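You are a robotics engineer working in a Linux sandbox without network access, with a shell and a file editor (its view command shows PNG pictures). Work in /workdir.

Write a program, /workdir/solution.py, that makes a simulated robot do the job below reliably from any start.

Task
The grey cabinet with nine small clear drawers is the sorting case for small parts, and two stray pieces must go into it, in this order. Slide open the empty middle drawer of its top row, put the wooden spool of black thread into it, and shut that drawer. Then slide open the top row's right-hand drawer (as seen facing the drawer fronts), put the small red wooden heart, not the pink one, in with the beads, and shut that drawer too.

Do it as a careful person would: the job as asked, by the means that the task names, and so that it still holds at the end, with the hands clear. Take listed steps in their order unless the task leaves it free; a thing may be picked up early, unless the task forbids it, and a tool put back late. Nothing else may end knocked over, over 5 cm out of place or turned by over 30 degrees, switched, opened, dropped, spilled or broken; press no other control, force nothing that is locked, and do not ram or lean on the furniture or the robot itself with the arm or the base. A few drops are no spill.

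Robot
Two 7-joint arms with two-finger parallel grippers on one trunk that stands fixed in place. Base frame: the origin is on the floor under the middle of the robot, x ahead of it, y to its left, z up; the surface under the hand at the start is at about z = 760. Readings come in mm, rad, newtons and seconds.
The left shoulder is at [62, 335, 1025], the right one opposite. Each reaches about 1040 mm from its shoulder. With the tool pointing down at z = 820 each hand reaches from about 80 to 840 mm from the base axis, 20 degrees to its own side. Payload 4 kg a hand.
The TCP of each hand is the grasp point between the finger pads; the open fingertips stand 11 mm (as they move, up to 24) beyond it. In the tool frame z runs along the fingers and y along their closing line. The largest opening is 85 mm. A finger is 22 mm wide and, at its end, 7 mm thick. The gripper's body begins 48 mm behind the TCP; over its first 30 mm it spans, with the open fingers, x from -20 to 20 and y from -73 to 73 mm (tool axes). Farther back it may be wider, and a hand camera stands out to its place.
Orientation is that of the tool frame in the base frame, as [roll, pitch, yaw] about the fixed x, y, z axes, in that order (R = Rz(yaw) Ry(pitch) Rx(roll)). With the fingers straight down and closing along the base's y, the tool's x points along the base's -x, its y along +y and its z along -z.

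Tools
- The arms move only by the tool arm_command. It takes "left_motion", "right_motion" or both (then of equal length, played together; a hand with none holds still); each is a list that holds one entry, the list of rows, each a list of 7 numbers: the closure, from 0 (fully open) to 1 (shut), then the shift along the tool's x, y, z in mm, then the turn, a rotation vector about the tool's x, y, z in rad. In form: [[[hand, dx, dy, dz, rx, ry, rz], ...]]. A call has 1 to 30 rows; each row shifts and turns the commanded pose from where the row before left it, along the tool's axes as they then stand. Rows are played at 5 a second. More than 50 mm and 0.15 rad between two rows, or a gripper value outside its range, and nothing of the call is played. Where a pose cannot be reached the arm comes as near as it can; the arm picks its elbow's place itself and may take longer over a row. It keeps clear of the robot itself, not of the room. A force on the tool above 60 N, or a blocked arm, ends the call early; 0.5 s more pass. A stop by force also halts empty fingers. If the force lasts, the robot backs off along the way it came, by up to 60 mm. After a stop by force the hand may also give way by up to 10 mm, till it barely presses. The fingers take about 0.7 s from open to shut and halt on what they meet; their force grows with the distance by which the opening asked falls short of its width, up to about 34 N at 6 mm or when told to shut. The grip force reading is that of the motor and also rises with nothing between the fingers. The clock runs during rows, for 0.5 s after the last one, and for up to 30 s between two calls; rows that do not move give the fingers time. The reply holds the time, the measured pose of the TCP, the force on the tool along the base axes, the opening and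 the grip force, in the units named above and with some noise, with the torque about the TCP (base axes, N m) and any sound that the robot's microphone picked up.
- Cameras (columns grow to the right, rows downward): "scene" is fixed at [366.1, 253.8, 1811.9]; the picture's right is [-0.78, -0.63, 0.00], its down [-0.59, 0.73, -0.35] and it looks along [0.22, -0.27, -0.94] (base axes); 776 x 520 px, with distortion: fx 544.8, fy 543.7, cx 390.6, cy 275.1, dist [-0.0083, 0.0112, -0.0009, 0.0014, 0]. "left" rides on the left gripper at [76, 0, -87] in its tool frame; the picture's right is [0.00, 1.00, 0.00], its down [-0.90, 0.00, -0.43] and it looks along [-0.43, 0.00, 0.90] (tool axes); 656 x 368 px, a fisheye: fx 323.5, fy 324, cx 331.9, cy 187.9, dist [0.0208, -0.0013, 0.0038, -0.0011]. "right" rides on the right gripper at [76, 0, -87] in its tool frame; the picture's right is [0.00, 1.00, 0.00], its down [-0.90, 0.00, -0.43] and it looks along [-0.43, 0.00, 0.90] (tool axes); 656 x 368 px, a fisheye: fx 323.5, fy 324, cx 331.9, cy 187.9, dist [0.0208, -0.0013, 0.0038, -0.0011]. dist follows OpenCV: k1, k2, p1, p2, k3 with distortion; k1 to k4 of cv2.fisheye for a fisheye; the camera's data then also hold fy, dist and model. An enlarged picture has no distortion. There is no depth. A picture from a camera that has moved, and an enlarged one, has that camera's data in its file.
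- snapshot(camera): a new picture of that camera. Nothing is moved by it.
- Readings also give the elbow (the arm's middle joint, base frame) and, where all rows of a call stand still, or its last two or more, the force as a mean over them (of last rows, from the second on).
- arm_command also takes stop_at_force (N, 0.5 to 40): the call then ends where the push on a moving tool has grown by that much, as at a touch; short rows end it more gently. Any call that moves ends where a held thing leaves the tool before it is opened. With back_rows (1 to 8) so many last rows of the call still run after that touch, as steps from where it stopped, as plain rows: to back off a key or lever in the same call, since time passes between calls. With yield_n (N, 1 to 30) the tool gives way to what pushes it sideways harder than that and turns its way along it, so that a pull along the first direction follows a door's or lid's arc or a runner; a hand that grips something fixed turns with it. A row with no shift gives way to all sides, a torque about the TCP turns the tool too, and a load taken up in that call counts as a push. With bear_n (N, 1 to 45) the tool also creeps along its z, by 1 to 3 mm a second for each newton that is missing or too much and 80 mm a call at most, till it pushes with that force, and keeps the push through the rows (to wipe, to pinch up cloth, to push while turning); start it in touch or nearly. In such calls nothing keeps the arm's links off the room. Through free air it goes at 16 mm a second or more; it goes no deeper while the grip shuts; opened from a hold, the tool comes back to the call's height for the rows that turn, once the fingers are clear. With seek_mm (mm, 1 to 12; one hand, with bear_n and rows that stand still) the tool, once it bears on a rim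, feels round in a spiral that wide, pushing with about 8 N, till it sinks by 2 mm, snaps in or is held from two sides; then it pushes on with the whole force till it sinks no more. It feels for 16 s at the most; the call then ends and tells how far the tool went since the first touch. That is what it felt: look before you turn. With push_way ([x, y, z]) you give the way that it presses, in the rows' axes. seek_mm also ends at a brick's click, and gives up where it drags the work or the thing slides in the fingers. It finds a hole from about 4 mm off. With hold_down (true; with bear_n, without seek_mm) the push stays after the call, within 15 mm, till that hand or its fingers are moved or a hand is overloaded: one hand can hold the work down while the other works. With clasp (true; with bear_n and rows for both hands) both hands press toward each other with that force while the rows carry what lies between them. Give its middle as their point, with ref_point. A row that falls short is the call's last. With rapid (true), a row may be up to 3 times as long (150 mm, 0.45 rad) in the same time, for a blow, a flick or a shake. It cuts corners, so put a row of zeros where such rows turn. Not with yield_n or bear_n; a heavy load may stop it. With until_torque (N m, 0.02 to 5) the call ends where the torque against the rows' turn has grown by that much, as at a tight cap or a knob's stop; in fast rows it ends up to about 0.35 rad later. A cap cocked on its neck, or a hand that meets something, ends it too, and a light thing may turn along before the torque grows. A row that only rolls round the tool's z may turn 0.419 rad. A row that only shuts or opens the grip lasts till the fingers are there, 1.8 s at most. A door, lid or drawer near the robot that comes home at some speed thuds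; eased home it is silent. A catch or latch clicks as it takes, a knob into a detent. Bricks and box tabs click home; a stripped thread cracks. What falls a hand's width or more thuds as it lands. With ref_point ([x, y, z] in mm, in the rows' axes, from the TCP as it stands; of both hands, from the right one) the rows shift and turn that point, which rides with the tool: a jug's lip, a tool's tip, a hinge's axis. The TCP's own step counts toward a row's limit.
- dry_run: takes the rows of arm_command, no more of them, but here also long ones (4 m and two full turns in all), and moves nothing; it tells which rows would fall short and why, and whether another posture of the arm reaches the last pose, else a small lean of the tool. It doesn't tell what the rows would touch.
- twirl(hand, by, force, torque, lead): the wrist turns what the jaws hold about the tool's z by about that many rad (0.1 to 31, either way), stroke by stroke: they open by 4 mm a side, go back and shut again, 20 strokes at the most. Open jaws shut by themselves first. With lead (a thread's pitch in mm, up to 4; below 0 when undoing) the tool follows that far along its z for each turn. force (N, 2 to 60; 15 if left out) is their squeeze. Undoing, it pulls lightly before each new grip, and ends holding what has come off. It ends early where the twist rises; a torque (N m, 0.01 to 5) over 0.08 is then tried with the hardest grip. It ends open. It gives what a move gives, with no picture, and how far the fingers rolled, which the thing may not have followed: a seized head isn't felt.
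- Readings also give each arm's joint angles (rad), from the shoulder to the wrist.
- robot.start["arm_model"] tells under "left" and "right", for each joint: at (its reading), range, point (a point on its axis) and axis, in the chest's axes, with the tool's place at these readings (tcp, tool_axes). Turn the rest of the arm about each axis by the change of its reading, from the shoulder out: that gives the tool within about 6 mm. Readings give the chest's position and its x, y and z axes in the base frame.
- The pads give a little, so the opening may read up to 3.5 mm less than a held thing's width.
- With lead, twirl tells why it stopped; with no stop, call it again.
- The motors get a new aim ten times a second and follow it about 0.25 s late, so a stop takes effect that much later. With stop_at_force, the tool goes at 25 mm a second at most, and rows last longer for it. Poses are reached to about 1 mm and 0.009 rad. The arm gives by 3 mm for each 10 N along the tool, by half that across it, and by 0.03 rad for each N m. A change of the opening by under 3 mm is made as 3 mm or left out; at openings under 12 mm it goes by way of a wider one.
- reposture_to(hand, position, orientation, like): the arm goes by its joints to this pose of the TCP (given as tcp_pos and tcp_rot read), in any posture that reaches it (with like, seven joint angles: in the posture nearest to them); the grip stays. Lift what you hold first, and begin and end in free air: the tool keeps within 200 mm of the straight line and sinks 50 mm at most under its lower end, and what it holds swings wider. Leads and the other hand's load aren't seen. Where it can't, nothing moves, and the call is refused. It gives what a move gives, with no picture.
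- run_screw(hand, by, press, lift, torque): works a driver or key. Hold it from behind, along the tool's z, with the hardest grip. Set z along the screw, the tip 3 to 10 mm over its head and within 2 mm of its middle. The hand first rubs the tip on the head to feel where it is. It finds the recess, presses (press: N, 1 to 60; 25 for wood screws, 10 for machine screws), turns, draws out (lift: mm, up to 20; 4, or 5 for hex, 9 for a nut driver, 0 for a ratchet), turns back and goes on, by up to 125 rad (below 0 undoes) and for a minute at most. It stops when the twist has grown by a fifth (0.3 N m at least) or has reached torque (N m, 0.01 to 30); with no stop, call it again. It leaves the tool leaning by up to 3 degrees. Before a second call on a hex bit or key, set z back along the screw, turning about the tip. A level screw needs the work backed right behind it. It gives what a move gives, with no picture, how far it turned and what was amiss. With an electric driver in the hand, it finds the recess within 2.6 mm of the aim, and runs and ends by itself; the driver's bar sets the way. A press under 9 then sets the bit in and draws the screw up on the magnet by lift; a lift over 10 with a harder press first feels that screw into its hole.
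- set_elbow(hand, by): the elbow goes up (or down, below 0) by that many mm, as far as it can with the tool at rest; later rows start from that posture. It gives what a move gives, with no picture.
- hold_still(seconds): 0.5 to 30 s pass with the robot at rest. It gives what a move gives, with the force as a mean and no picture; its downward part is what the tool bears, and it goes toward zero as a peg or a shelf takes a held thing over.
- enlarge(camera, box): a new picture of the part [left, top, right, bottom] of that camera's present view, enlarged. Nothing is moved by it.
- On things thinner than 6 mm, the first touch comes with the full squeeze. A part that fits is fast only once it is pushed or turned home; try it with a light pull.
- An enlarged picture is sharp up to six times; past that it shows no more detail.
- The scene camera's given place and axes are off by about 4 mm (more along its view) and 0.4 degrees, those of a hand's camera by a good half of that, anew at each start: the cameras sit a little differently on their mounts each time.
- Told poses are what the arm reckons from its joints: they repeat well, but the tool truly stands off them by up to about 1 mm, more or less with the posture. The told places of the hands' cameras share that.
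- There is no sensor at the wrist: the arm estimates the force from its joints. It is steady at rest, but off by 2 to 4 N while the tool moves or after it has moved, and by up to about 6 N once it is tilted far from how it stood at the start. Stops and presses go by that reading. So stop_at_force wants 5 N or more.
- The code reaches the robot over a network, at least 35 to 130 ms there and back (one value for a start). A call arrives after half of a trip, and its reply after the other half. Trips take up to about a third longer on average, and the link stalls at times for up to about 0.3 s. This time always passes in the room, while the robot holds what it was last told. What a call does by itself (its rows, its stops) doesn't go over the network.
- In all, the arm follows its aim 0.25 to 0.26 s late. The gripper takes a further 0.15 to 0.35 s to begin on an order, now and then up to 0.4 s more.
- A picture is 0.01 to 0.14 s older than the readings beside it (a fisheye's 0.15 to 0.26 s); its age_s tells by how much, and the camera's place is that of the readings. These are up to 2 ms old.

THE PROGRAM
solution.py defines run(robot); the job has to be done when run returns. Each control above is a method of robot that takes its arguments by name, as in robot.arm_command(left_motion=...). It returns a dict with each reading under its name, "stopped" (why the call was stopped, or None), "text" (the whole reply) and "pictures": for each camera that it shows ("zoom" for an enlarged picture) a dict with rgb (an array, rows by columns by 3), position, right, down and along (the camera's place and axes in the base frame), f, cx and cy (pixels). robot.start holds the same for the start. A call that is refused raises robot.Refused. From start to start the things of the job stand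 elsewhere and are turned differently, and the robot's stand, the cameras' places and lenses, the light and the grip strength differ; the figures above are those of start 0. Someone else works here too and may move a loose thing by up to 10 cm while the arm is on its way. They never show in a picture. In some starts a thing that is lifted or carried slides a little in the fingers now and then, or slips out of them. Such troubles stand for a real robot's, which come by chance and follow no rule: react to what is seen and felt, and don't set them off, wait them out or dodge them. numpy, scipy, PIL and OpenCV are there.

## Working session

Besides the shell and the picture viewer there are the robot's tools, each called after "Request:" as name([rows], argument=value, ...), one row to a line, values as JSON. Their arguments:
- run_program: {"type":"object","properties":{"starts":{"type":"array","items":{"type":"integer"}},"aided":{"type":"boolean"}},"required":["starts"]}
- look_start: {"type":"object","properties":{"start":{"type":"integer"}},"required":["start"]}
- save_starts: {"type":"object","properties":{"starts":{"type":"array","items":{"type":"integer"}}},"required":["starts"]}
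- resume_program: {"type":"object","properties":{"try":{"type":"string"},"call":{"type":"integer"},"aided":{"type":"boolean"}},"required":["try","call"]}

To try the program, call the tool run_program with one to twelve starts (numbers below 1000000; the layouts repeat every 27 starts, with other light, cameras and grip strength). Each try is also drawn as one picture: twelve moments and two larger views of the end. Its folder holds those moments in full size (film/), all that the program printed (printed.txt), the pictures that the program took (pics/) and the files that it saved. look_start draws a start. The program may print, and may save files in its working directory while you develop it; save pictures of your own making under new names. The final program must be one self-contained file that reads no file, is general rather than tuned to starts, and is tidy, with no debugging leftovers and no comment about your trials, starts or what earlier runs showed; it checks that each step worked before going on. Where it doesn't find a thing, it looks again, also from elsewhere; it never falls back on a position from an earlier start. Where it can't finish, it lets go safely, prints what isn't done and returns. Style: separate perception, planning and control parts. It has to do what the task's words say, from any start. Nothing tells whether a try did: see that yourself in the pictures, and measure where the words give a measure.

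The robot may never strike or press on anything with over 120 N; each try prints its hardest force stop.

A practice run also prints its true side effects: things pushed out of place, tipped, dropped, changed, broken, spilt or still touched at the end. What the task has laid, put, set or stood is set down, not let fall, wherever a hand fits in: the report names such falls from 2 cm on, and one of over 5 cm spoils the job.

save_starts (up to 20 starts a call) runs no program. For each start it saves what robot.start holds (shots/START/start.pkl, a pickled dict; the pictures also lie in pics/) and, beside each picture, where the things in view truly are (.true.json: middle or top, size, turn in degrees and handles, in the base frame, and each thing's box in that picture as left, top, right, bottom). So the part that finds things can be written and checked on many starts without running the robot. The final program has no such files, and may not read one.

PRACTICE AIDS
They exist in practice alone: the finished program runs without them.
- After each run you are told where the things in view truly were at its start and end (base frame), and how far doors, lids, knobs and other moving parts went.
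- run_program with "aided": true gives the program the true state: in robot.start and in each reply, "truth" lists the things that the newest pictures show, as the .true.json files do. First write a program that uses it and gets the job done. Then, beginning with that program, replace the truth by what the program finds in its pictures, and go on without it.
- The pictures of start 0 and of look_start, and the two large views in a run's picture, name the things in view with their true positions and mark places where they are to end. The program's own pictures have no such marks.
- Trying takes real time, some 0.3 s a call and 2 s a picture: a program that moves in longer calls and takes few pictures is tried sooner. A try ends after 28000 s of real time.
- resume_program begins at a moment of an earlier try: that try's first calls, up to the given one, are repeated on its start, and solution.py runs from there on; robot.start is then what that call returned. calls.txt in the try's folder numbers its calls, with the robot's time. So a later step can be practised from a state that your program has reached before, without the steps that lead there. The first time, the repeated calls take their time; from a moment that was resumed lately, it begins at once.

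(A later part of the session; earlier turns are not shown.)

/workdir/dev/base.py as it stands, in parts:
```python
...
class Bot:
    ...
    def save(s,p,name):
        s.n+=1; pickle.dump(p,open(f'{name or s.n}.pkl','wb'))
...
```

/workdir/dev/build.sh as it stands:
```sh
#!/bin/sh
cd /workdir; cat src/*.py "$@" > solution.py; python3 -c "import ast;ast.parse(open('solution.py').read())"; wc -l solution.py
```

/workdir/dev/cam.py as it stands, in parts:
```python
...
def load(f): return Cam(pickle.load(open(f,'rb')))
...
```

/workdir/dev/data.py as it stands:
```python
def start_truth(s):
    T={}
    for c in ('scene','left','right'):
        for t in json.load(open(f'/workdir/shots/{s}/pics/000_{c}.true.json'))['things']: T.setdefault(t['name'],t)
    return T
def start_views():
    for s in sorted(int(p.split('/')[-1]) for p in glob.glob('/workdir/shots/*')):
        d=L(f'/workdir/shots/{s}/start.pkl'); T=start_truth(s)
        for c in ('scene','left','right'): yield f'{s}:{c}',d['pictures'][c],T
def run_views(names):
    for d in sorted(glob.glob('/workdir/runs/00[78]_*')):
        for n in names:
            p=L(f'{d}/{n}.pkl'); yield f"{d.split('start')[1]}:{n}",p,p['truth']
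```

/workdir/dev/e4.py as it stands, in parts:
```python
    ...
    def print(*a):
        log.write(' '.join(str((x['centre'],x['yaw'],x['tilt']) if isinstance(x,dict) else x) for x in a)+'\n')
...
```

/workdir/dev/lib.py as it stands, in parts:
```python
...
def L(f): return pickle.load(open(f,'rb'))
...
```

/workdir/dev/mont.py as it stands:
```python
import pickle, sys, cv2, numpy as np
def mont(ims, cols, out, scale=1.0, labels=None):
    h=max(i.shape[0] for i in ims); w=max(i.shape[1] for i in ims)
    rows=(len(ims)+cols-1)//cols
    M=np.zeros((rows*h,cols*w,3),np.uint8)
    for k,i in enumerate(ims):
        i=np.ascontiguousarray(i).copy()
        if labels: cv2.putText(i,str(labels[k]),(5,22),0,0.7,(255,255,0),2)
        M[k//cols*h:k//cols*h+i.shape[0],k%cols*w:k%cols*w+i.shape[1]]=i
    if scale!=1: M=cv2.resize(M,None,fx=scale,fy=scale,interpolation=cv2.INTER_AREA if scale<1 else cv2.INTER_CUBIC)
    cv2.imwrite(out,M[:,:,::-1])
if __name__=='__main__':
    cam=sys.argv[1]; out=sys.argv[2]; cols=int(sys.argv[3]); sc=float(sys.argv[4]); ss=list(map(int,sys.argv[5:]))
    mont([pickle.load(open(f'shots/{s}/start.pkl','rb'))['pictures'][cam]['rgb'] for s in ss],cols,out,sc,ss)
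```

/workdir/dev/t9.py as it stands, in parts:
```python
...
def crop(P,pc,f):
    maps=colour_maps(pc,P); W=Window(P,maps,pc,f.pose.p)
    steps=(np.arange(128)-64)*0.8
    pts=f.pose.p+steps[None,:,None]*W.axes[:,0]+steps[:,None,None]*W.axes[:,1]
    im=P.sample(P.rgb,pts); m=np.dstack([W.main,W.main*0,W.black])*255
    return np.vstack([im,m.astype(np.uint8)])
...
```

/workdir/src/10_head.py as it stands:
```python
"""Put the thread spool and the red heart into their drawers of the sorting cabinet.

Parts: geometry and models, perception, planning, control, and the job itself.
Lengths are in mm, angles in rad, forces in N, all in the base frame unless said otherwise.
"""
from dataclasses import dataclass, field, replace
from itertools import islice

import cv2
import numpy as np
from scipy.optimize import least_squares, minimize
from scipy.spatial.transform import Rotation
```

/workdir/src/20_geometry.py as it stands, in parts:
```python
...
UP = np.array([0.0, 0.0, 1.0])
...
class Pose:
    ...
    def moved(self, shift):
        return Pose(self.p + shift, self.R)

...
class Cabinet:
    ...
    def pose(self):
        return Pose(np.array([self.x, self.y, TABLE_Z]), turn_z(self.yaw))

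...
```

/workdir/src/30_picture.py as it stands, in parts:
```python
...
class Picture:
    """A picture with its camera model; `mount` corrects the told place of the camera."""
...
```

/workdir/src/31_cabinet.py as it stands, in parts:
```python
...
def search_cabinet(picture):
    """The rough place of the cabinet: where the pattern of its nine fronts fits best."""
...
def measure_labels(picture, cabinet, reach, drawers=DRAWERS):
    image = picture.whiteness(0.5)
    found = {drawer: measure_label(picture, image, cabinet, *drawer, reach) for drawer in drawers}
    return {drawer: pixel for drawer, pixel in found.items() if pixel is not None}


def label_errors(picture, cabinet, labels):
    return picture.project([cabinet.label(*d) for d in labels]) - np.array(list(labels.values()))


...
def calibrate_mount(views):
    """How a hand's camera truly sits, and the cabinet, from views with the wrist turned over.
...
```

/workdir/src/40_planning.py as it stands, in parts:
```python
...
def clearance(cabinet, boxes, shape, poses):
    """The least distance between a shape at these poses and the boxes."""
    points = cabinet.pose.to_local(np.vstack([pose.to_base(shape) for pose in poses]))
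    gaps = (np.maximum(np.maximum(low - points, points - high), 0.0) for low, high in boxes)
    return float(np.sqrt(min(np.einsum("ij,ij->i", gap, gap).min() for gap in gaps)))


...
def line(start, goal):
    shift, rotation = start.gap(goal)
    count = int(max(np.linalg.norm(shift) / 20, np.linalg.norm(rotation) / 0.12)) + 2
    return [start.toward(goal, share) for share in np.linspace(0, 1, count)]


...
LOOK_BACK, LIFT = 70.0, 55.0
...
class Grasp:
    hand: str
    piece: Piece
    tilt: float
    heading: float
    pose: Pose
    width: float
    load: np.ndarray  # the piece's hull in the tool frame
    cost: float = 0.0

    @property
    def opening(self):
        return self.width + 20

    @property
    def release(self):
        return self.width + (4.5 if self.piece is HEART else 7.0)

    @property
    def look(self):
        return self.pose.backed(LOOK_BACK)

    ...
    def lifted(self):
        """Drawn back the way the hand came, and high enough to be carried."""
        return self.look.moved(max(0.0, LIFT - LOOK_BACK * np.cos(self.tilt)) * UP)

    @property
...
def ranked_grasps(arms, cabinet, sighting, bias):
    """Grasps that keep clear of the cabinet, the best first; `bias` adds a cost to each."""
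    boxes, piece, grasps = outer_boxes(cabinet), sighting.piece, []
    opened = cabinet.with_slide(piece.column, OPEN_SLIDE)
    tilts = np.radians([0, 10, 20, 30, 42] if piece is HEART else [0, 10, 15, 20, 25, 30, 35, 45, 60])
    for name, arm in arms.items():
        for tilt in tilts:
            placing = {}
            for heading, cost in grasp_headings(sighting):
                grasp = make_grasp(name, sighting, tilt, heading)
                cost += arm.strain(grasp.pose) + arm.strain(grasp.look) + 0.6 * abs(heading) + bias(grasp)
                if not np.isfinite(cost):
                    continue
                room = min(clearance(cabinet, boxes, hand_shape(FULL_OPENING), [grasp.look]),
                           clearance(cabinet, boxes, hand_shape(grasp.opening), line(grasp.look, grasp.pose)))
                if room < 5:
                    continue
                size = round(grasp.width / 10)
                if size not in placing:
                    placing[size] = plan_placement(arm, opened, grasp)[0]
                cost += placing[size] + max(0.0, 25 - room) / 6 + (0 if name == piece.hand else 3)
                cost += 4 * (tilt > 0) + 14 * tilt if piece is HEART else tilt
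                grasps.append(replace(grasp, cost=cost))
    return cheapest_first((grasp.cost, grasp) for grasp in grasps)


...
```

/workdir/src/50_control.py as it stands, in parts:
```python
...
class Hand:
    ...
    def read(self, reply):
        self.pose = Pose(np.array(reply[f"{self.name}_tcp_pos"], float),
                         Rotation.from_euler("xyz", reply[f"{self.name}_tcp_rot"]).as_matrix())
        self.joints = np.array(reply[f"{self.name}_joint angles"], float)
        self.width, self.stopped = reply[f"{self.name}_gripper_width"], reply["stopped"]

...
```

```bash
cd /workdir; grep -v '   cmd' runs/013_start66/log.txt | cut -c1-200 | head -50; ls runs/013_start66 runs/013_start66/film
```

```text
   2.8 reposture left [P([450.0, 150.0, 1120.0] t30 h180) [0.5, 0.1, 0.0, 1.8, 0.0, 0.8, 2.6]]  -> None at [449.8, 150.4, 1119.4] w85.3
  11.6 reposture left [P([520.0, 400.0, 980.0] t10 h0) [-0.6, 0.4, -0.6, 1.7, 0.3, 1.0, -0.1]]  -> None at [520.2, 400.4, 980.1] w85.3
  11.6 overview  [left P([450.0, 150.0, 1120.0] t30 h180)]  -> [pic1 C(822.0 -26.0 0.00 {})] None
  16.9 reposture right [P([450.0, -150.0, 1120.0] t30 h180) [0.5, 0.1, 0.0, 1.8, 0.0, 0.8, 2.6]]  -> None at [449.9, -150.0, 1120.4] w85.3
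  25.8 reposture right [P([520.0, -400.0, 980.0] t10 h0) [-0.6, 0.4, -0.6, 1.7, 0.3, 1.0, -0.1]]  -> None at [519.9, -400.4, 980.3] w85.3
  25.8 overview  [right P([450.0, -150.0, 1120.0] t30 h180)]  -> [pic2 C(828.0 -28.0 0.00 {})] None
  36.3 calibrate  [left [pic3 C(822.0 -26.0 0.00 {})]]  -> True C(829.0 -30.2 0.06 {})
  45.3 calibrate  [right [pic4 C(828.0 -28.0 0.00 {})]]  -> True C(829.4 -29.8 0.10 {})
  45.3 hints  [spool [pic4 pic4 pic4 pic4]]  -> [[674.8, 249.4, 781.5] [674.3, 248.7, 781.5] [676.8, 254.1, 781.5]] 
  50.9 look_at  [[674.8, 249.4, 781.5] 300.0]  -> pic5 
  50.9 sight  [spool pic5]  -> S(spool [674.7, 249.2, 781.5] m0.79) 
  50.9 choose_grasp  [S(spool [674.7, 249.2, 781.5] m0.79) C(829.4 -29.8 0.10 {0: 113.0})]  -> G(left P([671.0, 249.2, 799.2] t35 h0) w28.0 c2.0) 
  50.9 choose_grasp  [S(spool [674.7, 249.2, 781.5] m0.79) C(829.4 -29.8 0.10 {0: 0.0})]  -> G(left P([671.0, 249.2, 799.2] t35 h0) w28.0 c2.0) 
  55.5 look_at_drawer  [left 0]  -> pic6 C(828.7 -30.5 0.03 {0: 0.1})
  59.5 feel left [P([806.9, -30.5, 945.0] t58 h0) 5.0]  -> True at [807.0, -30.6, 945.0] w85.3
  61.1 grip left [0.0]  -> None at [806.9, -30.5, 945.0] w67.2
  67.7 grip left [85.0]  -> None at [695.3, -31.0, 944.9] w85.3
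  69.2 pull_tab left [P([806.9, -30.5, 945.0] t58 h0) [-112.9, -0.1, -0.0]]  -> [-111.6, -0.5, -0.2] at [663.8, -30.7, 950.5] w85.3
  71.8 look_at_drawer  [left 0]  -> pic7 C(827.8 -30.7 0.16 {0: 111.1})
  75.8 sight  [spool pic8]  -> S(spool [674.3, 248.8, 781.5] m0.87) 
  75.8 choose_grasp  [S(spool [674.3, 248.8, 781.5] m0.87) C(827.8 -30.7 0.16 {0: 111.1}) G(left P([671.0, 249.2, 799.2] t35 h0) w28.0 c2.0)]  -> G(left P([670.6, 248.8, 799.2] t35 h0) w28.0 c2.0) 
  81.5 feel left [P([670.6, 248.8, 799.2] t35 h0) 5.0]  -> True at [671.0, 249.5, 798.5] w48.3
  82.8 grip left [0.0]  -> None at [669.9, 249.2, 798.6] w27.3
  85.0 take left [G(left P([670.6, 248.8, 799.2] t35 h0) w28.0 c2.0)]  -> True at [630.2, 249.2, 856.0] w27.3
  98.1 feel left [P([774.2, -30.8, 970.7] t35 h0) 5.0]  -> True at [774.2, -31.4, 971.2] w27.3
 100.8 feel left [P([774.2, -30.8, 954.7] t35 h0) 1.5] [5.0] -> True at [775.2, -30.6, 955.6] w27.3
 102.1 grip left [34.3]  -> None at [775.2, -30.7, 955.4] w34.0
 104.5 set_down left [P([774.2, -30.8, 954.7] t35 h0)]  -> True at [774.8, -31.4, 1028.2] w34.0
 106.0 grip left [85.0]  -> None at [774.9, -31.3, 1028.1] w85.3
 107.1 sight  [spool pic9]  -> S(spool [779.7, -31.9, 934.5] m0.88) 
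 107.1 put  [left]  -> True 
 111.3 look_at_drawer  [left 0]  -> pic10 C(827.5 -30.8 0.19 {0: 111.2})
 115.4 feel left [P([694.7, -31.2, 945.0] t58 h0) 5.0]  -> True at [695.4, -31.3, 944.9] w85.3
 117.5 grip left [0.0]  -> None at [695.4, -31.2, 945.1] w67.2
 123.2   STOP left None ['heard: click'] [805.5, -30.6, 945.0] F [-3.0, 3.7, -1.1] w 67.2
 125.1 grip left [85.0]  -> None at [805.5, -30.6, 944.8] w85.3
 126.7 pull_tab left [P([694.7, -31.2, 945.0] t58 h0) [113.2, 0.4, 0.0]]  -> [110.8, 0.6, 0.0] at [777.3, -30.7, 949.5] w85.3
 129.2 look_at_drawer  [left 0]  -> pic11 C(827.5 -30.3 -0.01 {0: 0.2})
 129.2 hints  [red heart [pic11 pic11 pic11 pic11]]  -> [[637.1, -340.0, 762.5] [636.3, -338.7, 762.5]] 
 135.0 reposture left [P([520.0, 400.0, 980.0] t10 h0) [-0.6, 0.4, -0.6, 1.7, 0.3, 1.0, -0.1]]  -> None at [519.9, 400.2, 980.1] w85.3
 138.7 look_at  [[637.1, -340.0, 762.5] 300.0]  -> pic12 
 138.7 sight  [red heart pic12]  -> S(red heart [637.8, -340.8, 762.5] m0.92) 
 138.7 choose_grasp  [S(red heart [637.8, -340.8, 762.5] m0.92) C(827.5 -30.3 -0.01 {0: 0.2, -1: 113.0})]  -> G(right P([637.8, -340.8, 783.8] t0 h-23) w32.0 c4.7) 
 138.7 choose_grasp  [S(red heart [637.8, -340.8, 762.5] m0.92) C(827.5 -30.3 -0.01 {0: 0.2, -1: 0.0})]  -> G(right P([637.8, -340.8, 783.8] t0 h-23) w32.0 c4.7) 
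 142.2 look_at_drawer  [right -1]  -> pic13 C(828.3 -29.8 0.04 {0: 0.2, -1: -0.2})
 146.2 feel right [P([807.0, -145.8, 945.0] t58 h0) 5.0]  -> True at [806.8, -146.2, 944.9] w85.3
 148.2 grip right [0.0]  -> None at [806.6, -146.2, 944.7] w67.2
 156.8 grip right [85.0]  -> None at [694.2, -146.2, 945.5] w85.3
 158.3 pull_tab right [P([807.0, -145.8, 945.0] t58 h0) [-113.2, -0.1, -0.0]]  -> [-113.2, -0.4, -0.3] at [663.6, -146.7, 951.0] w85.3
 160.9 look_at_drawer  [right -1]  -> pic14 C(825.8 -30.1 -0.01 {0: 0.2, -1: 110.9})
runs/013_start66:
calls.txt
film
film.png
log.txt
p1.pkl
p10.pkl
p11.pkl
p12.pkl
p13.pkl
p14.pkl
p15.pkl
p16.pkl
p17.pkl
p18.pkl
p2.pkl
p3.pkl
p4.pkl
p5.pkl
p6.pkl
p7.pkl
p8.pkl
p9.pkl
pics
printed.txt
solution.py

runs/013_start66/film:
00_0s.png
01_26s.png
02_40s.png
03_57s.png
04_71s.png
05_94s.png
06_107s.png
07_128s.png
08_142s.png
09_171s.png
10_196s.png
11_224s.png
```

View /workdir/runs/013_start66/film.png

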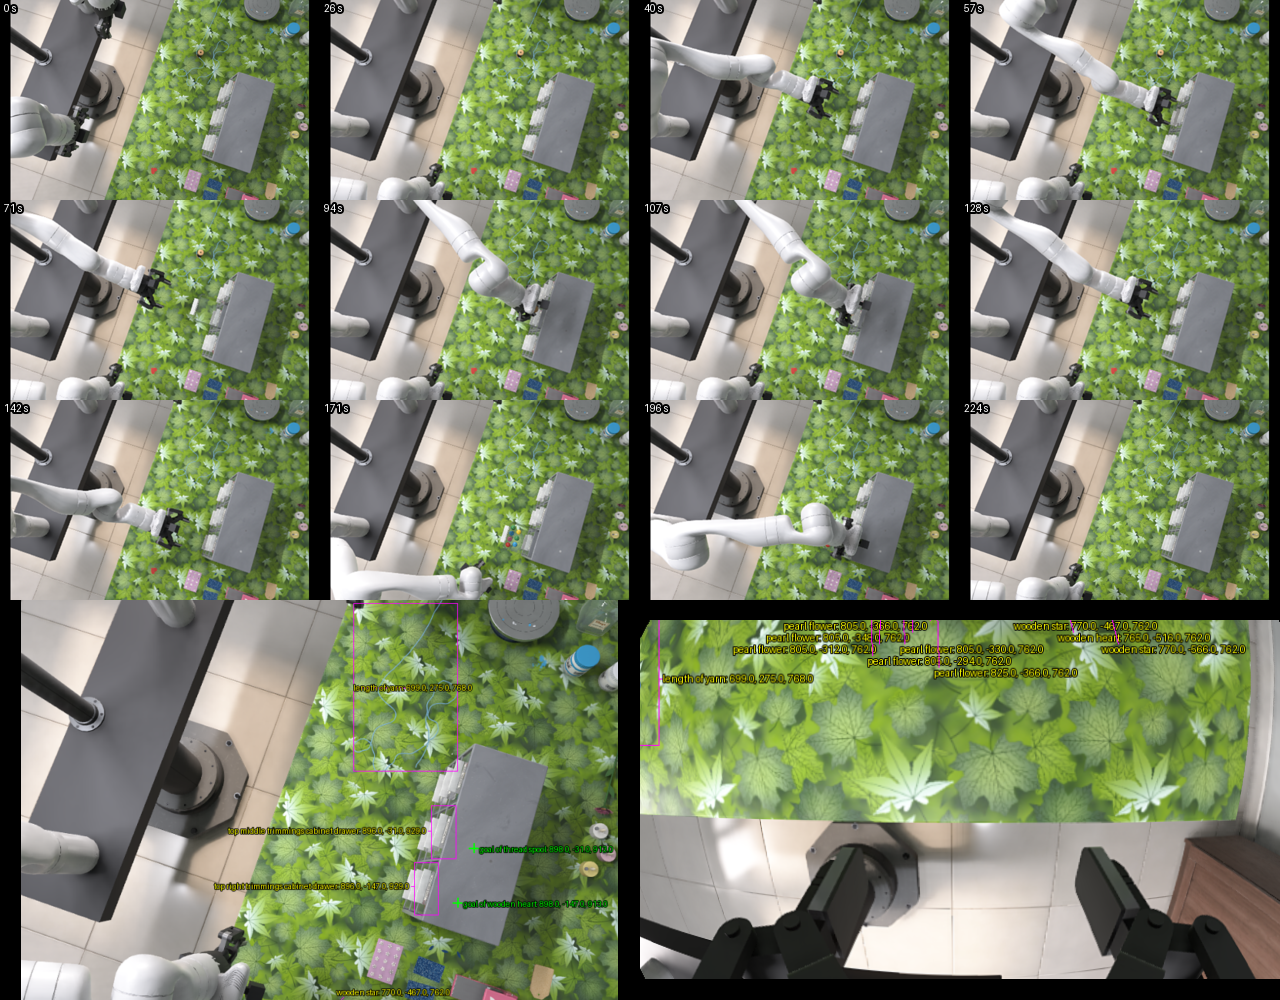

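```bash
cd /workdir; python3 - <<'E'
from PIL import Image
import glob
fs=sorted(glob.glob('runs/013_start66/film/*.png'))
print(Image.open(fs[0]).size)
ims=[Image.open(fs[i]).convert('RGB').crop((440,0,640,260)).resize((600,780),Image.LANCZOS) for i in (1,4,5)]
W=Image.new('RGB',(1800,780))
for i,m in enumerate(ims): W.paste(m,(600*i,0))
W.save('view/yarn.png')
E
grep -h yarn -r shots/*/*.json shots/*/pics/*.json 2>/dev/null | head -3 | cut -c1-300
```

```text
(640, 400)
```

View /workdir/view/yarn.png

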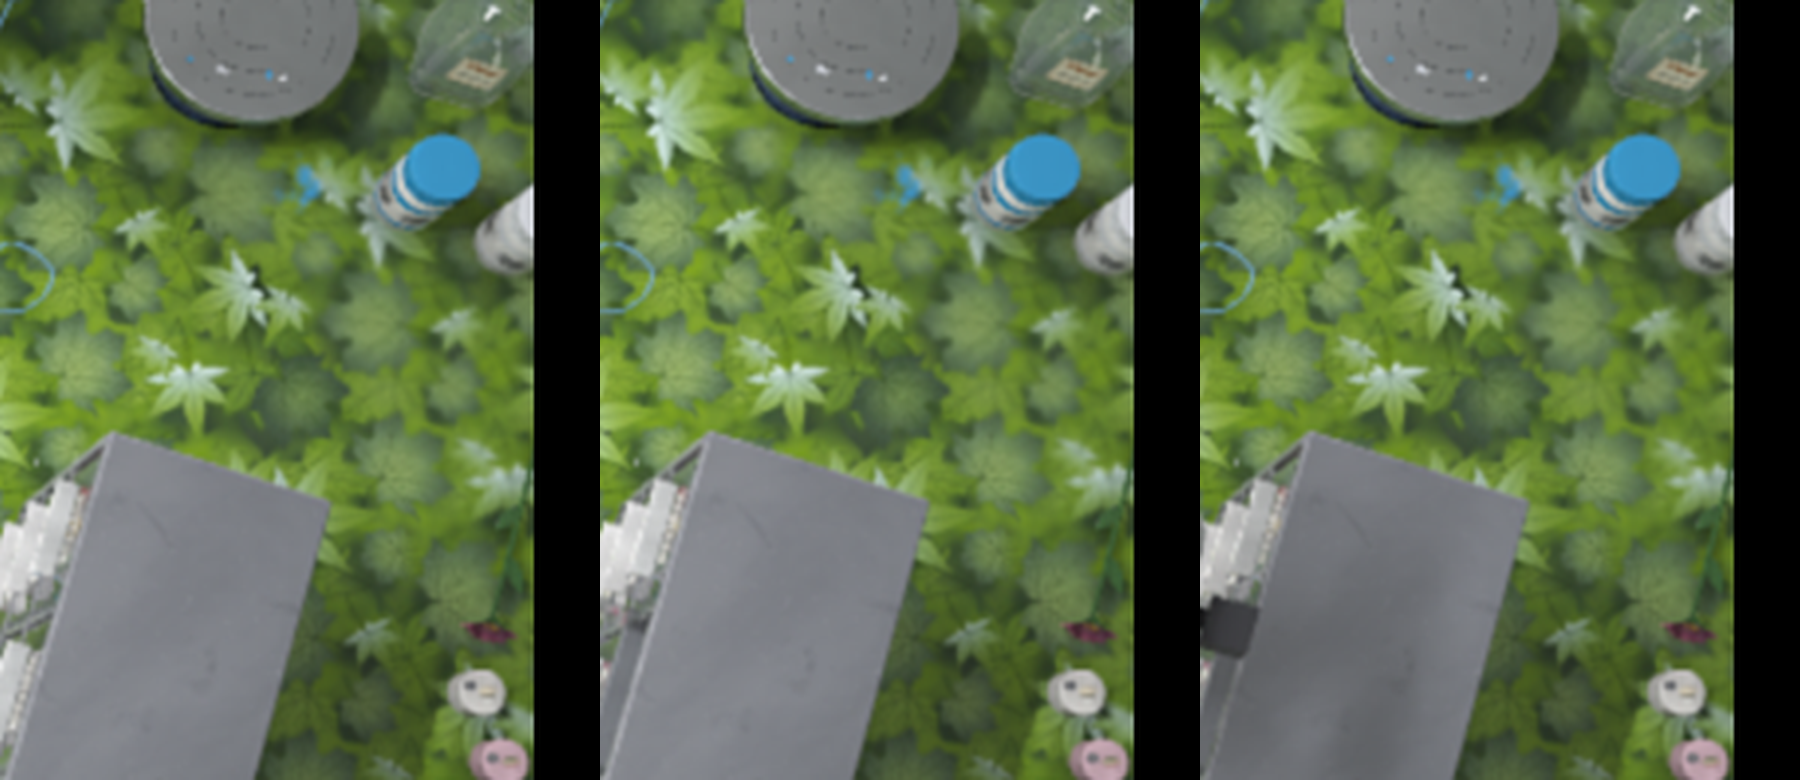

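```bash
cd /workdir; python3 - <<'E'
from PIL import Image
import glob
fs=sorted(glob.glob('runs/013_start66/film/*.png'))
ims=[Image.open(fs[i]).convert('RGB').crop((320,0,480,200)).resize((560,700),Image.LANCZOS) for i in (0,4,11)]
W=Image.new('RGB',(1680,700))
for i,m in enumerate(ims): W.paste(m,(560*i,0))
W.save('view/yarn.png')
E
```

```text
(no output)
```

View /workdir/view/yarn.png

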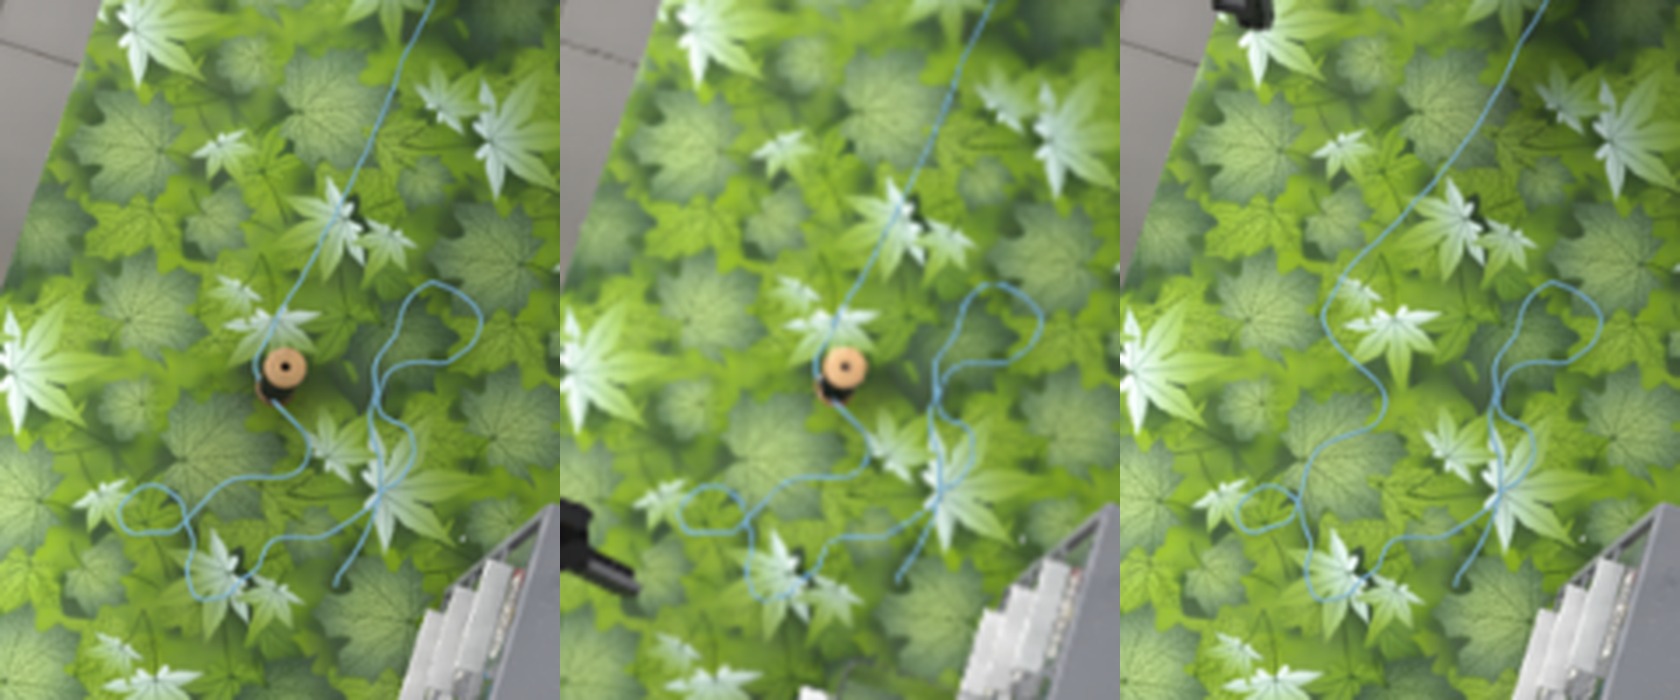

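```bash
cd /workdir; cat dev/t11.py | head -60; cat dev/lib.py | head -40; cat > dev/t15.py <<'E'
import sys,pickle,numpy as np
sys.path.insert(0,'/workdir')
exec(''.join(open(f'/workdir/src/{f}').read() for f in ('10_head.py','20_geometry.py','30_picture.py','31_cabinet.py','32_pieces.py')))
np.set_printoptions(precision=2,suppress=True,linewidth=200)
run=sys.argv[1]
for a,b in ((1,3),(2,4)):
    d=[pickle.load(open(f'/workdir/runs/{run}/p{i}.pkl','rb')) for i in (a,b)]
    views=[(x,search_cabinet(Picture(x))) for x in d]
    m,c=calibrate_mount(views)
    print(m[:3],np.degrees(m[3:]),c)
    for x in d:
        p=Picture(x,m); L=measure_labels(p,c,2.5)
        print(list(L)); print(label_errors(p,c,L).T)
E
python3 dev/t15.py 013_start58
```

```text
exec(open('/workdir/dev/lib.py').read())
def cab(T): 
    h=T[MID]['handles'][0]; return Cabinet(h[0]+7.6+T[MID]['now'],h[1],0,{0:T[MID]['now'],-1:T[RGT]['now']})
for d in sorted(glob.glob('runs/00[78]_*')):
    M={}
    for h in ('left','right'):
        V=[]
        for n in ('survey_','front_'):
            p=L(f'{d}/{n}{h}.pkl'); V.append((p,search_cabinet(Picture(p))))
        r=calibrate_mount(V); t=cab(p['truth'])
        M[h],c=r; print(d[-7:],h,np.array([c.x-t.x,c.y-t.y,np.degrees(c.yaw)]),M[h][:3],np.degrees(M[h][3:]))
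    for tag,h,col in (('o0','right',0),('s0','right',0),('o1','left',-1),('s1','right',-1)):
        out=[]
        for w in ('pre_','post_'):
            p=L(f'{d}/{w}{tag}.pkl'); t=cab(p['truth']); P=Picture(p,M[h])
            f=fit_cabinet(P,c,col)
            if f is None: out.append(f'{w}{tag} NONE {t.slides}'); continue
            c=f
            out.append(f"{w}{tag} n{len(measure_labels(P,c,2.5))} {np.array([c.x-t.x,c.y-t.y,np.degrees(c.yaw),c.out(col)-t.out(col)])}")
        print('    ',*out)
import glob, pickle, sys, time, json
sys.path.insert(0,'/workdir/dev')
from mont import mont
for _f in sorted(glob.glob('/workdir/src/*.py')): exec(compile(open(_f).read(),_f,'exec'))
np.set_printoptions(suppress=True,precision=2,linewidth=200)
def L(f): return pickle.load(open(f,'rb'))
MID='top middle trimmings cabinet drawer'; RGT='top right trimmings cabinet drawer'
exec(open('/workdir/dev/data.py').read())
[ 0.81  0.44 -0.73] [-0.    0.02  0.44] Cabinet(x=np.float64(779.6037705351794), y=np.float64(15.881312814696775), yaw=np.float64(-0.005669024505912427), slides={})
[(1, 0), (0, 0), (-1, 0), (1, 1), (0, 1), (-1, 1), (1, 2), (0, 2), (-1, 2)]
[[-0.07  0.08  0.   -0.32  0.08 -0.02  0.07  0.09  0.02]
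 [-0.07 -0.07 -0.11 -0.39 -0.04  0.04  0.41  0.32  0.05]]
[(1, 0), (0, 0), (-1, 0), (1, 1), (0, 1), (-1, 1), (1, 2), (0, 2), (-1, 2)]
[[-0.19  0.1  -0.03 -0.1   0.11 -0.04  0.05 -0.02  0.06]
 [-0.03  0.03  0.09 -0.17  0.05  0.03  0.15 -0.12 -0.07]]
[ 0.38 -0.54  4.17] [ 0.3  -0.08  0.06] Cabinet(x=np.float64(780.3500821720316), y=np.float64(20.094754889201607), yaw=np.float64(0.0009268323627563156), slides={})
[(1, 0), (-1, 0), (1, 1), (0, 1), (-1, 1), (1, 2), (0, 2), (-1, 2)]
[[-0.19 -0.19  0.01 -0.09  0.21 -0.02  0.12  0.14]
 [ 0.    0.1  -0.04 -0.15 -0.02 -0.14  0.08  0.11]]
[(1, 0), (0, 0), (-1, 0), (1, 1), (0, 1), (-1, 1), (1, 2), (0, 2), (-1, 2)]
[[-0.09 -0.01 -0.07 -0.07  0.11  0.08  0.04  0.12 -0.12]
 [-0.04  0.07  0.11 -0.09 -0.09 -0.14  0.19 -0.2   0.27]]
```

```bash
cd /workdir; grep -h 'calibrate' runs/01[0-3]*/log.txt | cut -c1-110; cat > dev/t16.py <<'E'
exec(open('/workdir/dev/lib.py').read())
def joint(views):
    """views: list of (camera index, data, rough)"""
    n=max(v[0] for v in views)+1
    spread=np.tile([3.0,3,3,.005,.005,.005],n)
    rough=views[-1][2]
    values=np.append([rough.x,rough.y,rough.yaw],np.zeros(6*n))
    measured=[(i,data,measure_labels(Picture(data),cab,8.0)) for i,data,cab in views]
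    def mis(v): return [label_errors(Picture(data,v[3+6*i:9+6*i]),Cabinet(*v[:3]),labels) for i,data,labels in measured]
    def errors(v): return np.append(np.vstack(mis(v))/SIG,v[3:]/spread)
    for reach in (4.0,2.5,2.5):
        values=least_squares(errors,values,x_scale=np.append([1,1,.005],spread),loss='soft_l1').x
        measured=[(i,data,measure_labels(Picture(data,values[3+6*i:9+6*i]),Cabinet(*values[:3]),reach)) for i,data,_ in views]
    return values,np.median(np.abs(np.vstack(mis(values))))
SIG=0.3
for d in sorted(glob.glob('runs/013_*')+glob.glob('runs/010_*')):
    try: D=[L(f'{d}/p{i}.pkl') for i in (1,2,3,4)]
    except Exception as e: continue
    if d.startswith('runs/010'): D=[D[0],D[2],D[1],D[3]]
    R=[search_cabinet(Picture(x)) for x in D]
    V=[(i%2,D[i],R[i]) for i in range(4)]
    out=[]
    for vs in ([(0,*V[0][1:]),(0,*V[2][1:])],[(0,*V[1][1:]),(0,*V[3][1:])],V):
        v,m=joint(vs); out.append(f'{v[0]:.1f} {v[1]:.1f} {np.degrees(v[2]):.2f} res {m:.2f} |')
    print(d,*out,v[3:6],np.degrees(v[6:9]))
E
python3 dev/t16.py
```

```text
  27.6 calibrate  [right pic2 C(726.0 14.0 1.00 {}) C(726.0 14.0 1.00 {}) 0]  -> True C(727.5 19.3 -0.08 {})
  49.4 calibrate  [left pic4 C(727.5 19.3 -0.08 {}) C(726.0 18.0 1.00 {}) 0]  -> True C(728.0 19.0 -0.03 {})
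  16.1   ! calibrate the right arm did not get through: it fell short
  22.3 calibrate  [right pic2 C(786.0 22.0 2.00 {}) C(786.0 22.0 2.00 {}) 0]  -> True C(778.5 20.1 0.14 {})
  43.9 calibrate  [left pic4 C(778.5 20.1 0.14 {}) C(782.0 16.0 1.00 {}) 0]  -> True C(782.5 19.2 -0.04 {})
  25.0 calibrate  [right pic2 C(782.0 20.0 1.00 {}) C(782.0 20.0 1.00 {}) 0]  -> True C(780.6 19.8 -0.01 {})
  46.5 calibrate  [left pic4 C(780.6 19.8 -0.01 {}) C(772.0 18.0 1.00 {}) 0]  -> True C(778.1 20.4 -0.06 {})
  35.8 calibrate  [left [pic3 C(728.0 66.0 0.00 {})]]  -> True C(729.5 70.6 -0.07 {})
  46.0 calibrate  [right [pic4 C(722.0 68.0 0.00 {})]]  -> True C(730.3 69.6 0.05 {})
  35.7 calibrate  [left [pic3 C(776.0 24.0 0.00 {})]]  -> True C(780.1 19.8 0.07 {})
  45.5 calibrate  [right [pic4 C(782.0 20.0 1.00 {})]]  -> True C(779.5 20.9 0.10 {})
  36.3 calibrate  [left [pic3 C(782.0 18.0 -1.00 {})]]  -> True C(779.6 15.9 -0.32 {})
  46.1 calibrate  [right [pic4 C(786.0 20.0 1.00 {})]]  -> True C(780.4 20.1 0.05 {})
  36.1 calibrate  [left [pic3 C(776.0 -32.0 1.00 {})]]  -> True C(779.9 -30.4 0.03 {})
  47.2 calibrate  [right [pic4 C(766.0 -32.0 -1.00 {})]]  -> True C(779.8 -29.9 0.00 {})
  36.3 calibrate  [left [pic3 C(822.0 -26.0 0.00 {})]]  -> True C(829.0 -30.2 0.06 {})
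  45.3 calibrate  [right [pic4 C(828.0 -28.0 0.00 {})]]  -> True C(829.4 -29.8 0.10 {})
  36.5 calibrate  [left [pic3 C(782.0 22.0 -1.00 {})]]  -> True C(779.7 21.1 0.02 {})
  46.1 calibrate  [right [pic4 C(770.0 16.0 -1.00 {})]]  -> True C(778.8 19.1 -0.10 {})
runs/010_start13 727.5 19.3 -0.08 res 0.08 | 728.0 19.0 -0.03 res 0.08 | 727.7 19.2 -0.11 res 0.11 | [ 1.06  1.38 -4.89] [0.17 0.13 0.21]
runs/010_start21 778.5 20.1 0.14 res 0.06 | 782.5 19.2 -0.04 res 0.08 | 780.4 19.8 -0.25 res 0.17 | [ 0.3  -4.94  3.77] [-0.19 -0.1   0.34]
runs/010_start4 780.6 19.8 -0.01 res 0.08 | 778.1 20.4 -0.06 res 0.09 | 779.3 20.0 0.15 res 0.13 | [-3.77  1.11 -0.82] [-0.02  0.13 -0.31]
runs/013_start54 729.5 70.6 -0.07 res 0.09 | 730.3 69.6 0.05 res 0.09 | 730.0 70.1 0.13 res 0.13 | [ 2.64 -0.88  5.44] [-0.15 -0.07 -0.28]
runs/013_start56 780.1 19.8 0.07 res 0.10 | 779.5 20.9 0.10 res 0.11 | 779.7 20.3 0.01 res 0.13 | [-0.21  0.45 -1.76] [-0.17  0.03  0.06]
runs/013_start58 779.6 15.9 -0.32 res 0.07 | 780.4 20.1 0.05 res 0.10 | 779.8 17.3 0.09 res 0.22 | [-3.03  0.48 -0.56] [0.04 0.52 0.22]
runs/013_start61 779.9 -30.4 0.03 res 0.06 | 779.8 -29.9 0.00 res 0.08 | 779.8 -30.1 0.01 res 0.10 | [-1.34 -0.31  3.02] [-0.13  0.24 -0.02]
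runs/013_start66 829.0 -30.2 0.06 res 0.06 | 829.4 -29.8 0.10 res 0.08 | 829.2 -30.0 0.10 res 0.07 | [ 0.85  2.35 -1.69] [-0.14  0.03 -0.01]
runs/013_start69 779.7 21.1 0.02 res 0.07 | 778.8 19.1 -0.10 res 0.06 | 779.4 20.3 -0.16 res 0.17 | [ 3.62  0.04 -8.36] [-0.03 -0.14  0.07]
```

```bash
cd /workdir; python3 - <<'E'
import re
p='src/40_planning.py'; s=open(p).read()
s=s.replace('''    load: np.ndarray  # the piece's hull in the tool frame
    cost: float = 0.0
''','''    load: np.ndarray  # the piece's hull in the tool frame
    cost: float = 0.0
    headroom: bool = True
''')
s=s.replace('''        """Drawn back the way the hand came, and high enough to be carried."""
        return self.look.moved(max(0.0, LIFT - LOOK_BACK * np.cos(self.tilt)) * UP)
''','''        """High enough to be carried: straight up, or without headroom back the way the hand came."""
        start = self.pose if self.headroom else self.look
        return start.moved(max(0.0, self.pose.p[2] + LIFT - start.p[2]) * UP)
''')
s=s.replace('''                grasps.append(replace(grasp, cost=cost))
''','''                headroom = clearance(cabinet, boxes, grasp.shape, line(grasp.pose, grasp.lifted)) > 15
                grasps.append(replace(grasp, cost=cost, headroom=headroom))
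''')
open(p,'w').write(s)
E
dev/build.sh dev/log.py
```

```text
1400 solution.py
```

Request:
run_program(starts=[93,71,74,79])

```text
start 93: the program ran to its end; ended at 235 s after 112 calls; force stops 0; side effects: none; picture: runs/014_start93/film.png
truly, at the start (base frame, mm): top middle trimmings cabinet drawer middle [900.0, -30.0, 929.0], slid to 0.0 (shut 0.0, open 117.0); thread spool middle [676.0, 249.0, 781.0], turned 115.0 degrees; top middle trimmings cabinet drawer inside top [901.0, -30.0, 913.0], turned -90.0 degrees; top right trimmings cabinet drawer middle [900.0, -146.0, 929.0], slid to 0.0 (shut 0.0, open 117.0); wooden heart middle [639.0, -342.0, 762.0], turned -114.0 degrees
truly, at the end (base frame, mm): top middle trimmings cabinet drawer middle [896.0, -29.0, 929.0], slid to 0.0 (shut 0.0, open 117.0); thread spool middle [885.0, -29.0, 934.0], turned 115.0 degrees; top right trimmings cabinet drawer middle [894.0, -145.0, 929.0], slid to 0.0 (shut 0.0, open 117.0); top right trimmings cabinet drawer inside top [896.0, -145.0, 913.0], turned -91.0 degrees; leaf-patterned jar middle [681.0, 601.0, 827.0], turned 90.0 degrees; length of yarn middle [706.0, 272.0, 768.0]; wooden star middle [770.0, -466.0, 762.0], turned -65.0 degrees; wooden heart middle [765.0, -515.0, 762.0], turned -40.0 degrees; pearl flower middle [805.0, -366.0, 762.0], turned -22.0 degrees; pearl flower middle [805.0, -348.0, 762.0], turned -39.0 degrees; pearl flower middle [805.0, -330.0, 762.0], turned -56.0 degrees; wooden star middle [771.0, -565.0, 762.0], turned -15.0 degrees; pearl flower middle [805.0, -312.0, 762.0], turned -73.0 degrees; pearl flower middle [805.0, -294.0, 762.0], turned -90.0 degrees; pearl flower middle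 [825.0, -366.0, 762.0], turned 63.0 degrees; pearl flower middle [825.0, -348.0, 762.0], turned 46.0 degrees
truly, parts that move: top middle trimmings cabinet drawer slides from 0 (shut) to 117 (open) mm: 0 at the start, 0 to 110.6 on the way, 0 at the end; top right trimmings cabinet drawer slides from 0 (shut) to 117 (open) mm: 0 at the start, 0 to 108.6 on the way, 0 at the end; banding wheel head turns from 0 (shut) to 360 (open) degrees: -0 at the start, -0 to -0 on the way, -0 at the end; middle middle trimmings cabinet drawer slides from 0 (shut) to 117 (open) mm: 0 at the start, 0 to 0 on the way, 0 at the end; bottom left trimmings cabinet drawer slides from 0 (shut) to 117 (open) mm: 0 at the start, 0 to 0 on the way, 0 at the end; middle right trimmings cabinet drawer slides from 0 (shut) to 117 (open) mm: 0 at the start, 0 to 0 on the way, 0 at the end
Done: both pieces are in their drawers, and the drawers are shut.

start 71: the program ran to its end; ended at 255 s after 125 calls; force stops 0; side effects: none; picture: runs/014_start71/film.png
truly, at the start (base frame, mm): top middle trimmings cabinet drawer middle [850.0, 20.0, 929.0], slid to 0.0 (shut 0.0, open 117.0); thread spool middle [532.0, 223.0, 781.0], turned 78.0 degrees; top right trimmings cabinet drawer middle [850.0, -96.0, 929.0], slid to 0.0 (shut 0.0, open 117.0); wooden heart middle [644.0, -158.0, 762.0], turned -122.0 degrees; top right trimmings cabinet drawer inside top [851.0, -96.0, 913.0], turned -90.0 degrees
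truly, at the end (base frame, mm): top middle trimmings cabinet drawer middle [848.0, 20.0, 929.0], slid to 0.0 (shut 0.0, open 117.0); thread spool middle [839.0, 21.0, 934.0], turned 133.0 degrees; top right trimmings cabinet drawer middle [849.0, -96.0, 929.0], slid to 0.0 (shut 0.0, open 117.0); wooden heart middle [856.0, -94.0, 915.0], turned -82.0 degrees; top right trimmings cabinet drawer inside top [850.0, -96.0, 913.0], turned -90.0 degrees; length of yarn middle [676.0, 347.0, 768.0]; wooden star middle [720.0, -417.0, 762.0], turned -65.0 degrees; wooden heart middle [715.0, -466.0, 762.0], turned -40.0 degrees; wooden star middle [720.0, -516.0, 762.0], turned -15.0 degrees; leaf-patterned jar middle [631.0, 651.0, 827.0], turned 90.0 degrees; pearl flower middle [755.0, -316.0, 762.0], turned -22.0 degrees; pearl flower middle [755.0, -298.0, 762.0], turned -39.0 degrees; pearl flower middle [755.0, -280.0, 762.0], turned -56.0 degrees; pearl flower middle [775.0, -316.0, 762.0], turned 63.0 degrees; pearl flower middle [755.0, -262.0, 762.0], turned -73.0 degrees; pearl flower middle [775.0, -298.0, 762.0], turned 46.0 degrees
truly, parts that move: top middle trimmings cabinet drawer slides from 0 (shut) to 117 (open) mm: 0 at the start, 0 to 111.9 on the way, 0 at the end; top right trimmings cabinet drawer slides from 0 (shut) to 117 (open) mm: 0 at the start, 0 to 114.5 on the way, 0 at the end; top left trimmings cabinet drawer slides from 0 (shut) to 117 (open) mm: 0 at the start, 0 to 0 on the way, 0 at the end; banding wheel head turns from 0 (shut) to 360 (open) degrees: -0 at the start, -0 to -0 on the way, -0 at the end; glue gun switch slides from 0 (shut) to 13 (open) mm: 0 at the start, 0 to 0 on the way, 0 at the end; middle middle trimmings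 cabinet drawer slides from 0 (shut) to 117 (open) mm: 0 at the start, 0 to 0 on the way, 0 at the end; middle right trimmings cabinet drawer slides from 0 (shut) to 117 (open) mm: 0 at the start, 0 to 0 on the way, 0 at the end
Trouble: the fingers missed the spool.
Done: both pieces are in their drawers, and the drawers are shut.

start 74: the program ran to its end; ended at 242 s after 114 calls; force stops 0; side effects: none; picture: runs/014_start74/film.png
truly, at the start (base frame, mm): top middle trimmings cabinet drawer middle [850.0, -30.0, 929.0], slid to 0.0 (shut 0.0, open 117.0); thread spool middle [645.0, 303.0, 781.0], turned 72.0 degrees; top middle trimmings cabinet drawer inside top [851.0, -30.0, 913.0], turned -90.0 degrees; top right trimmings cabinet drawer middle [850.0, -146.0, 929.0], slid to 0.0 (shut 0.0, open 117.0); wooden heart middle [595.0, -181.0, 762.0], turned -132.0 degrees
truly, at the end (base frame, mm): top middle trimmings cabinet drawer middle [847.0, -32.0, 929.0], slid to 0.0 (shut 0.0, open 117.0); thread spool middle [837.0, -33.0, 934.0], turned 73.0 degrees; top right trimmings cabinet drawer middle [849.0, -148.0, 929.0], slid to 0.0 (shut 0.0, open 117.0); wooden heart middle [852.0, -148.0, 915.0], turned -85.0 degrees; top right trimmings cabinet drawer inside top [851.0, -148.0, 913.0], turned -89.0 degrees; leaf-patterned jar middle [631.0, 601.0, 827.0], turned 90.0 degrees; length of yarn middle [676.0, 296.0, 768.0]; wooden star middle [720.0, -466.0, 762.0], turned -65.0 degrees; wooden heart middle [715.0, -515.0, 762.0], turned -40.0 degrees; pearl flower middle [755.0, -366.0, 762.0], turned -22.0 degrees; pearl flower middle [755.0, -348.0, 762.0], turned -39.0 degrees; pearl flower middle [755.0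, -330.0, 762.0], turned -56.0 degrees; pearl flower middle [755.0, -312.0, 762.0], turned -73.0 degrees; pearl flower middle [775.0, -366.0, 762.0], turned 63.0 degrees; pearl flower middle [755.0, -294.0, 762.0], turned -90.0 degrees; wooden star middle [721.0, -565.0, 762.0], turned -15.0 degrees
truly, parts that move: top middle trimmings cabinet drawer slides from 0 (shut) to 117 (open) mm: 0 at the start, 0 to 111.4 on the way, 0 at the end; top right trimmings cabinet drawer slides from 0 (shut) to 117 (open) mm: 0 at the start, 0 to 111.8 on the way, 0 at the end; top left trimmings cabinet drawer slides from 0 (shut) to 117 (open) mm: 0 at the start, 0 to 0 on the way, 0 at the end; banding wheel head turns from 0 (shut) to 360 (open) degrees: -0 at the start, -0 to -0 on the way, -0 at the end; middle middle trimmings cabinet drawer slides from 0 (shut) to 117 (open) mm: 0 at the start, 0 to 0 on the way, 0 at the end; bottom left trimmings cabinet drawer slides from 0 (shut) to 117 (open) mm: 0 at the start, 0 to 0 on the way, 0 at the end; middle left trimmings cabinet drawer slides from 0 (shut) to 117 (open) mm: 0 at the start, 0 to 0 on the way, 0 at the end; middle right trimmings cabinet drawer slides from 0 (shut) to 117 (open) mm: 0 at the start, 0 to 0 on the way, 0 at the end
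Done: both pieces are in their drawers, and the drawers are shut.

start 79: the program ran to its end; ended at 222 s after 110 calls; force stops 0; side effects: none; picture: runs/014_start79/film.png
truly, at the start (base frame, mm): top middle trimmings cabinet drawer middle [900.0, 20.0, 929.0], slid to 0.0 (shut 0.0, open 117.0); thread spool middle [576.0, 40.0, 781.0], turned -1.0 degrees; top right trimmings cabinet drawer middle [900.0, -96.0, 929.0], slid to 0.0 (shut 0.0, open 117.0); wooden heart middle [687.0, -242.0, 762.0], turned -143.0 degrees; top right trimmings cabinet drawer inside top [901.0, -96.0, 913.0], turned -90.0 degrees
truly, at the end (base frame, mm): top middle trimmings cabinet drawer middle [898.0, 21.0, 929.0], slid to 0.0 (shut 0.0, open 117.0); thread spool middle [891.0, 23.0, 934.0], turned 0.0 degrees; top middle trimmings cabinet drawer inside top [900.0, 21.0, 913.0], turned -91.0 degrees; top right trimmings cabinet drawer middle [897.0, -95.0, 929.0], slid to 0.1 (shut 0.0, open 117.0); wooden heart middle [911.0, -95.0, 915.0], turned -77.0 degrees; top right trimmings cabinet drawer inside top [899.0, -95.0, 913.0], turned -91.0 degrees; length of yarn middle [726.0, 347.0, 768.0]; wooden star middle [770.0, -417.0, 762.0], turned -65.0 degrees; wooden heart middle [765.0, -466.0, 762.0], turned -40.0 degrees; leaf-patterned jar middle [681.0, 651.0, 827.0], turned 90.0 degrees; wooden star middle [770.0, -516.0, 762.0], turned -15.0 degrees; pearl flower middle [805.0, -316.0, 762.0], turned -22.0 degrees; pearl flower middle [805.0, -298.0, 762.0], turned -39.0 degrees; pearl flower middle [805.0, -280.0, 762.0], turned -56.0 degrees; pearl flower middle [825.0, -316.0, 762.0], turned 63.0 degrees; pearl flower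 middle [805.0, -262.0, 762.0], turned -73.0 degrees
truly, parts that move: top middle trimmings cabinet drawer slides from 0 (shut) to 117 (open) mm: 0 at the start, 0 to 111.5 on the way, 0 at the end; top right trimmings cabinet drawer slides from 0 (shut) to 117 (open) mm: 0 at the start, 0 to 111.3 on the way, 0.1 at the end; middle middle trimmings cabinet drawer slides from 0 (shut) to 117 (open) mm: 0 at the start, 0 to 0 on the way, 0 at the end; middle right trimmings cabinet drawer slides from 0 (shut) to 117 (open) mm: 0 at the start, 0 to 0 on the way, 0 at the end
Done: both pieces are in their drawers, and the drawers are shut.
```

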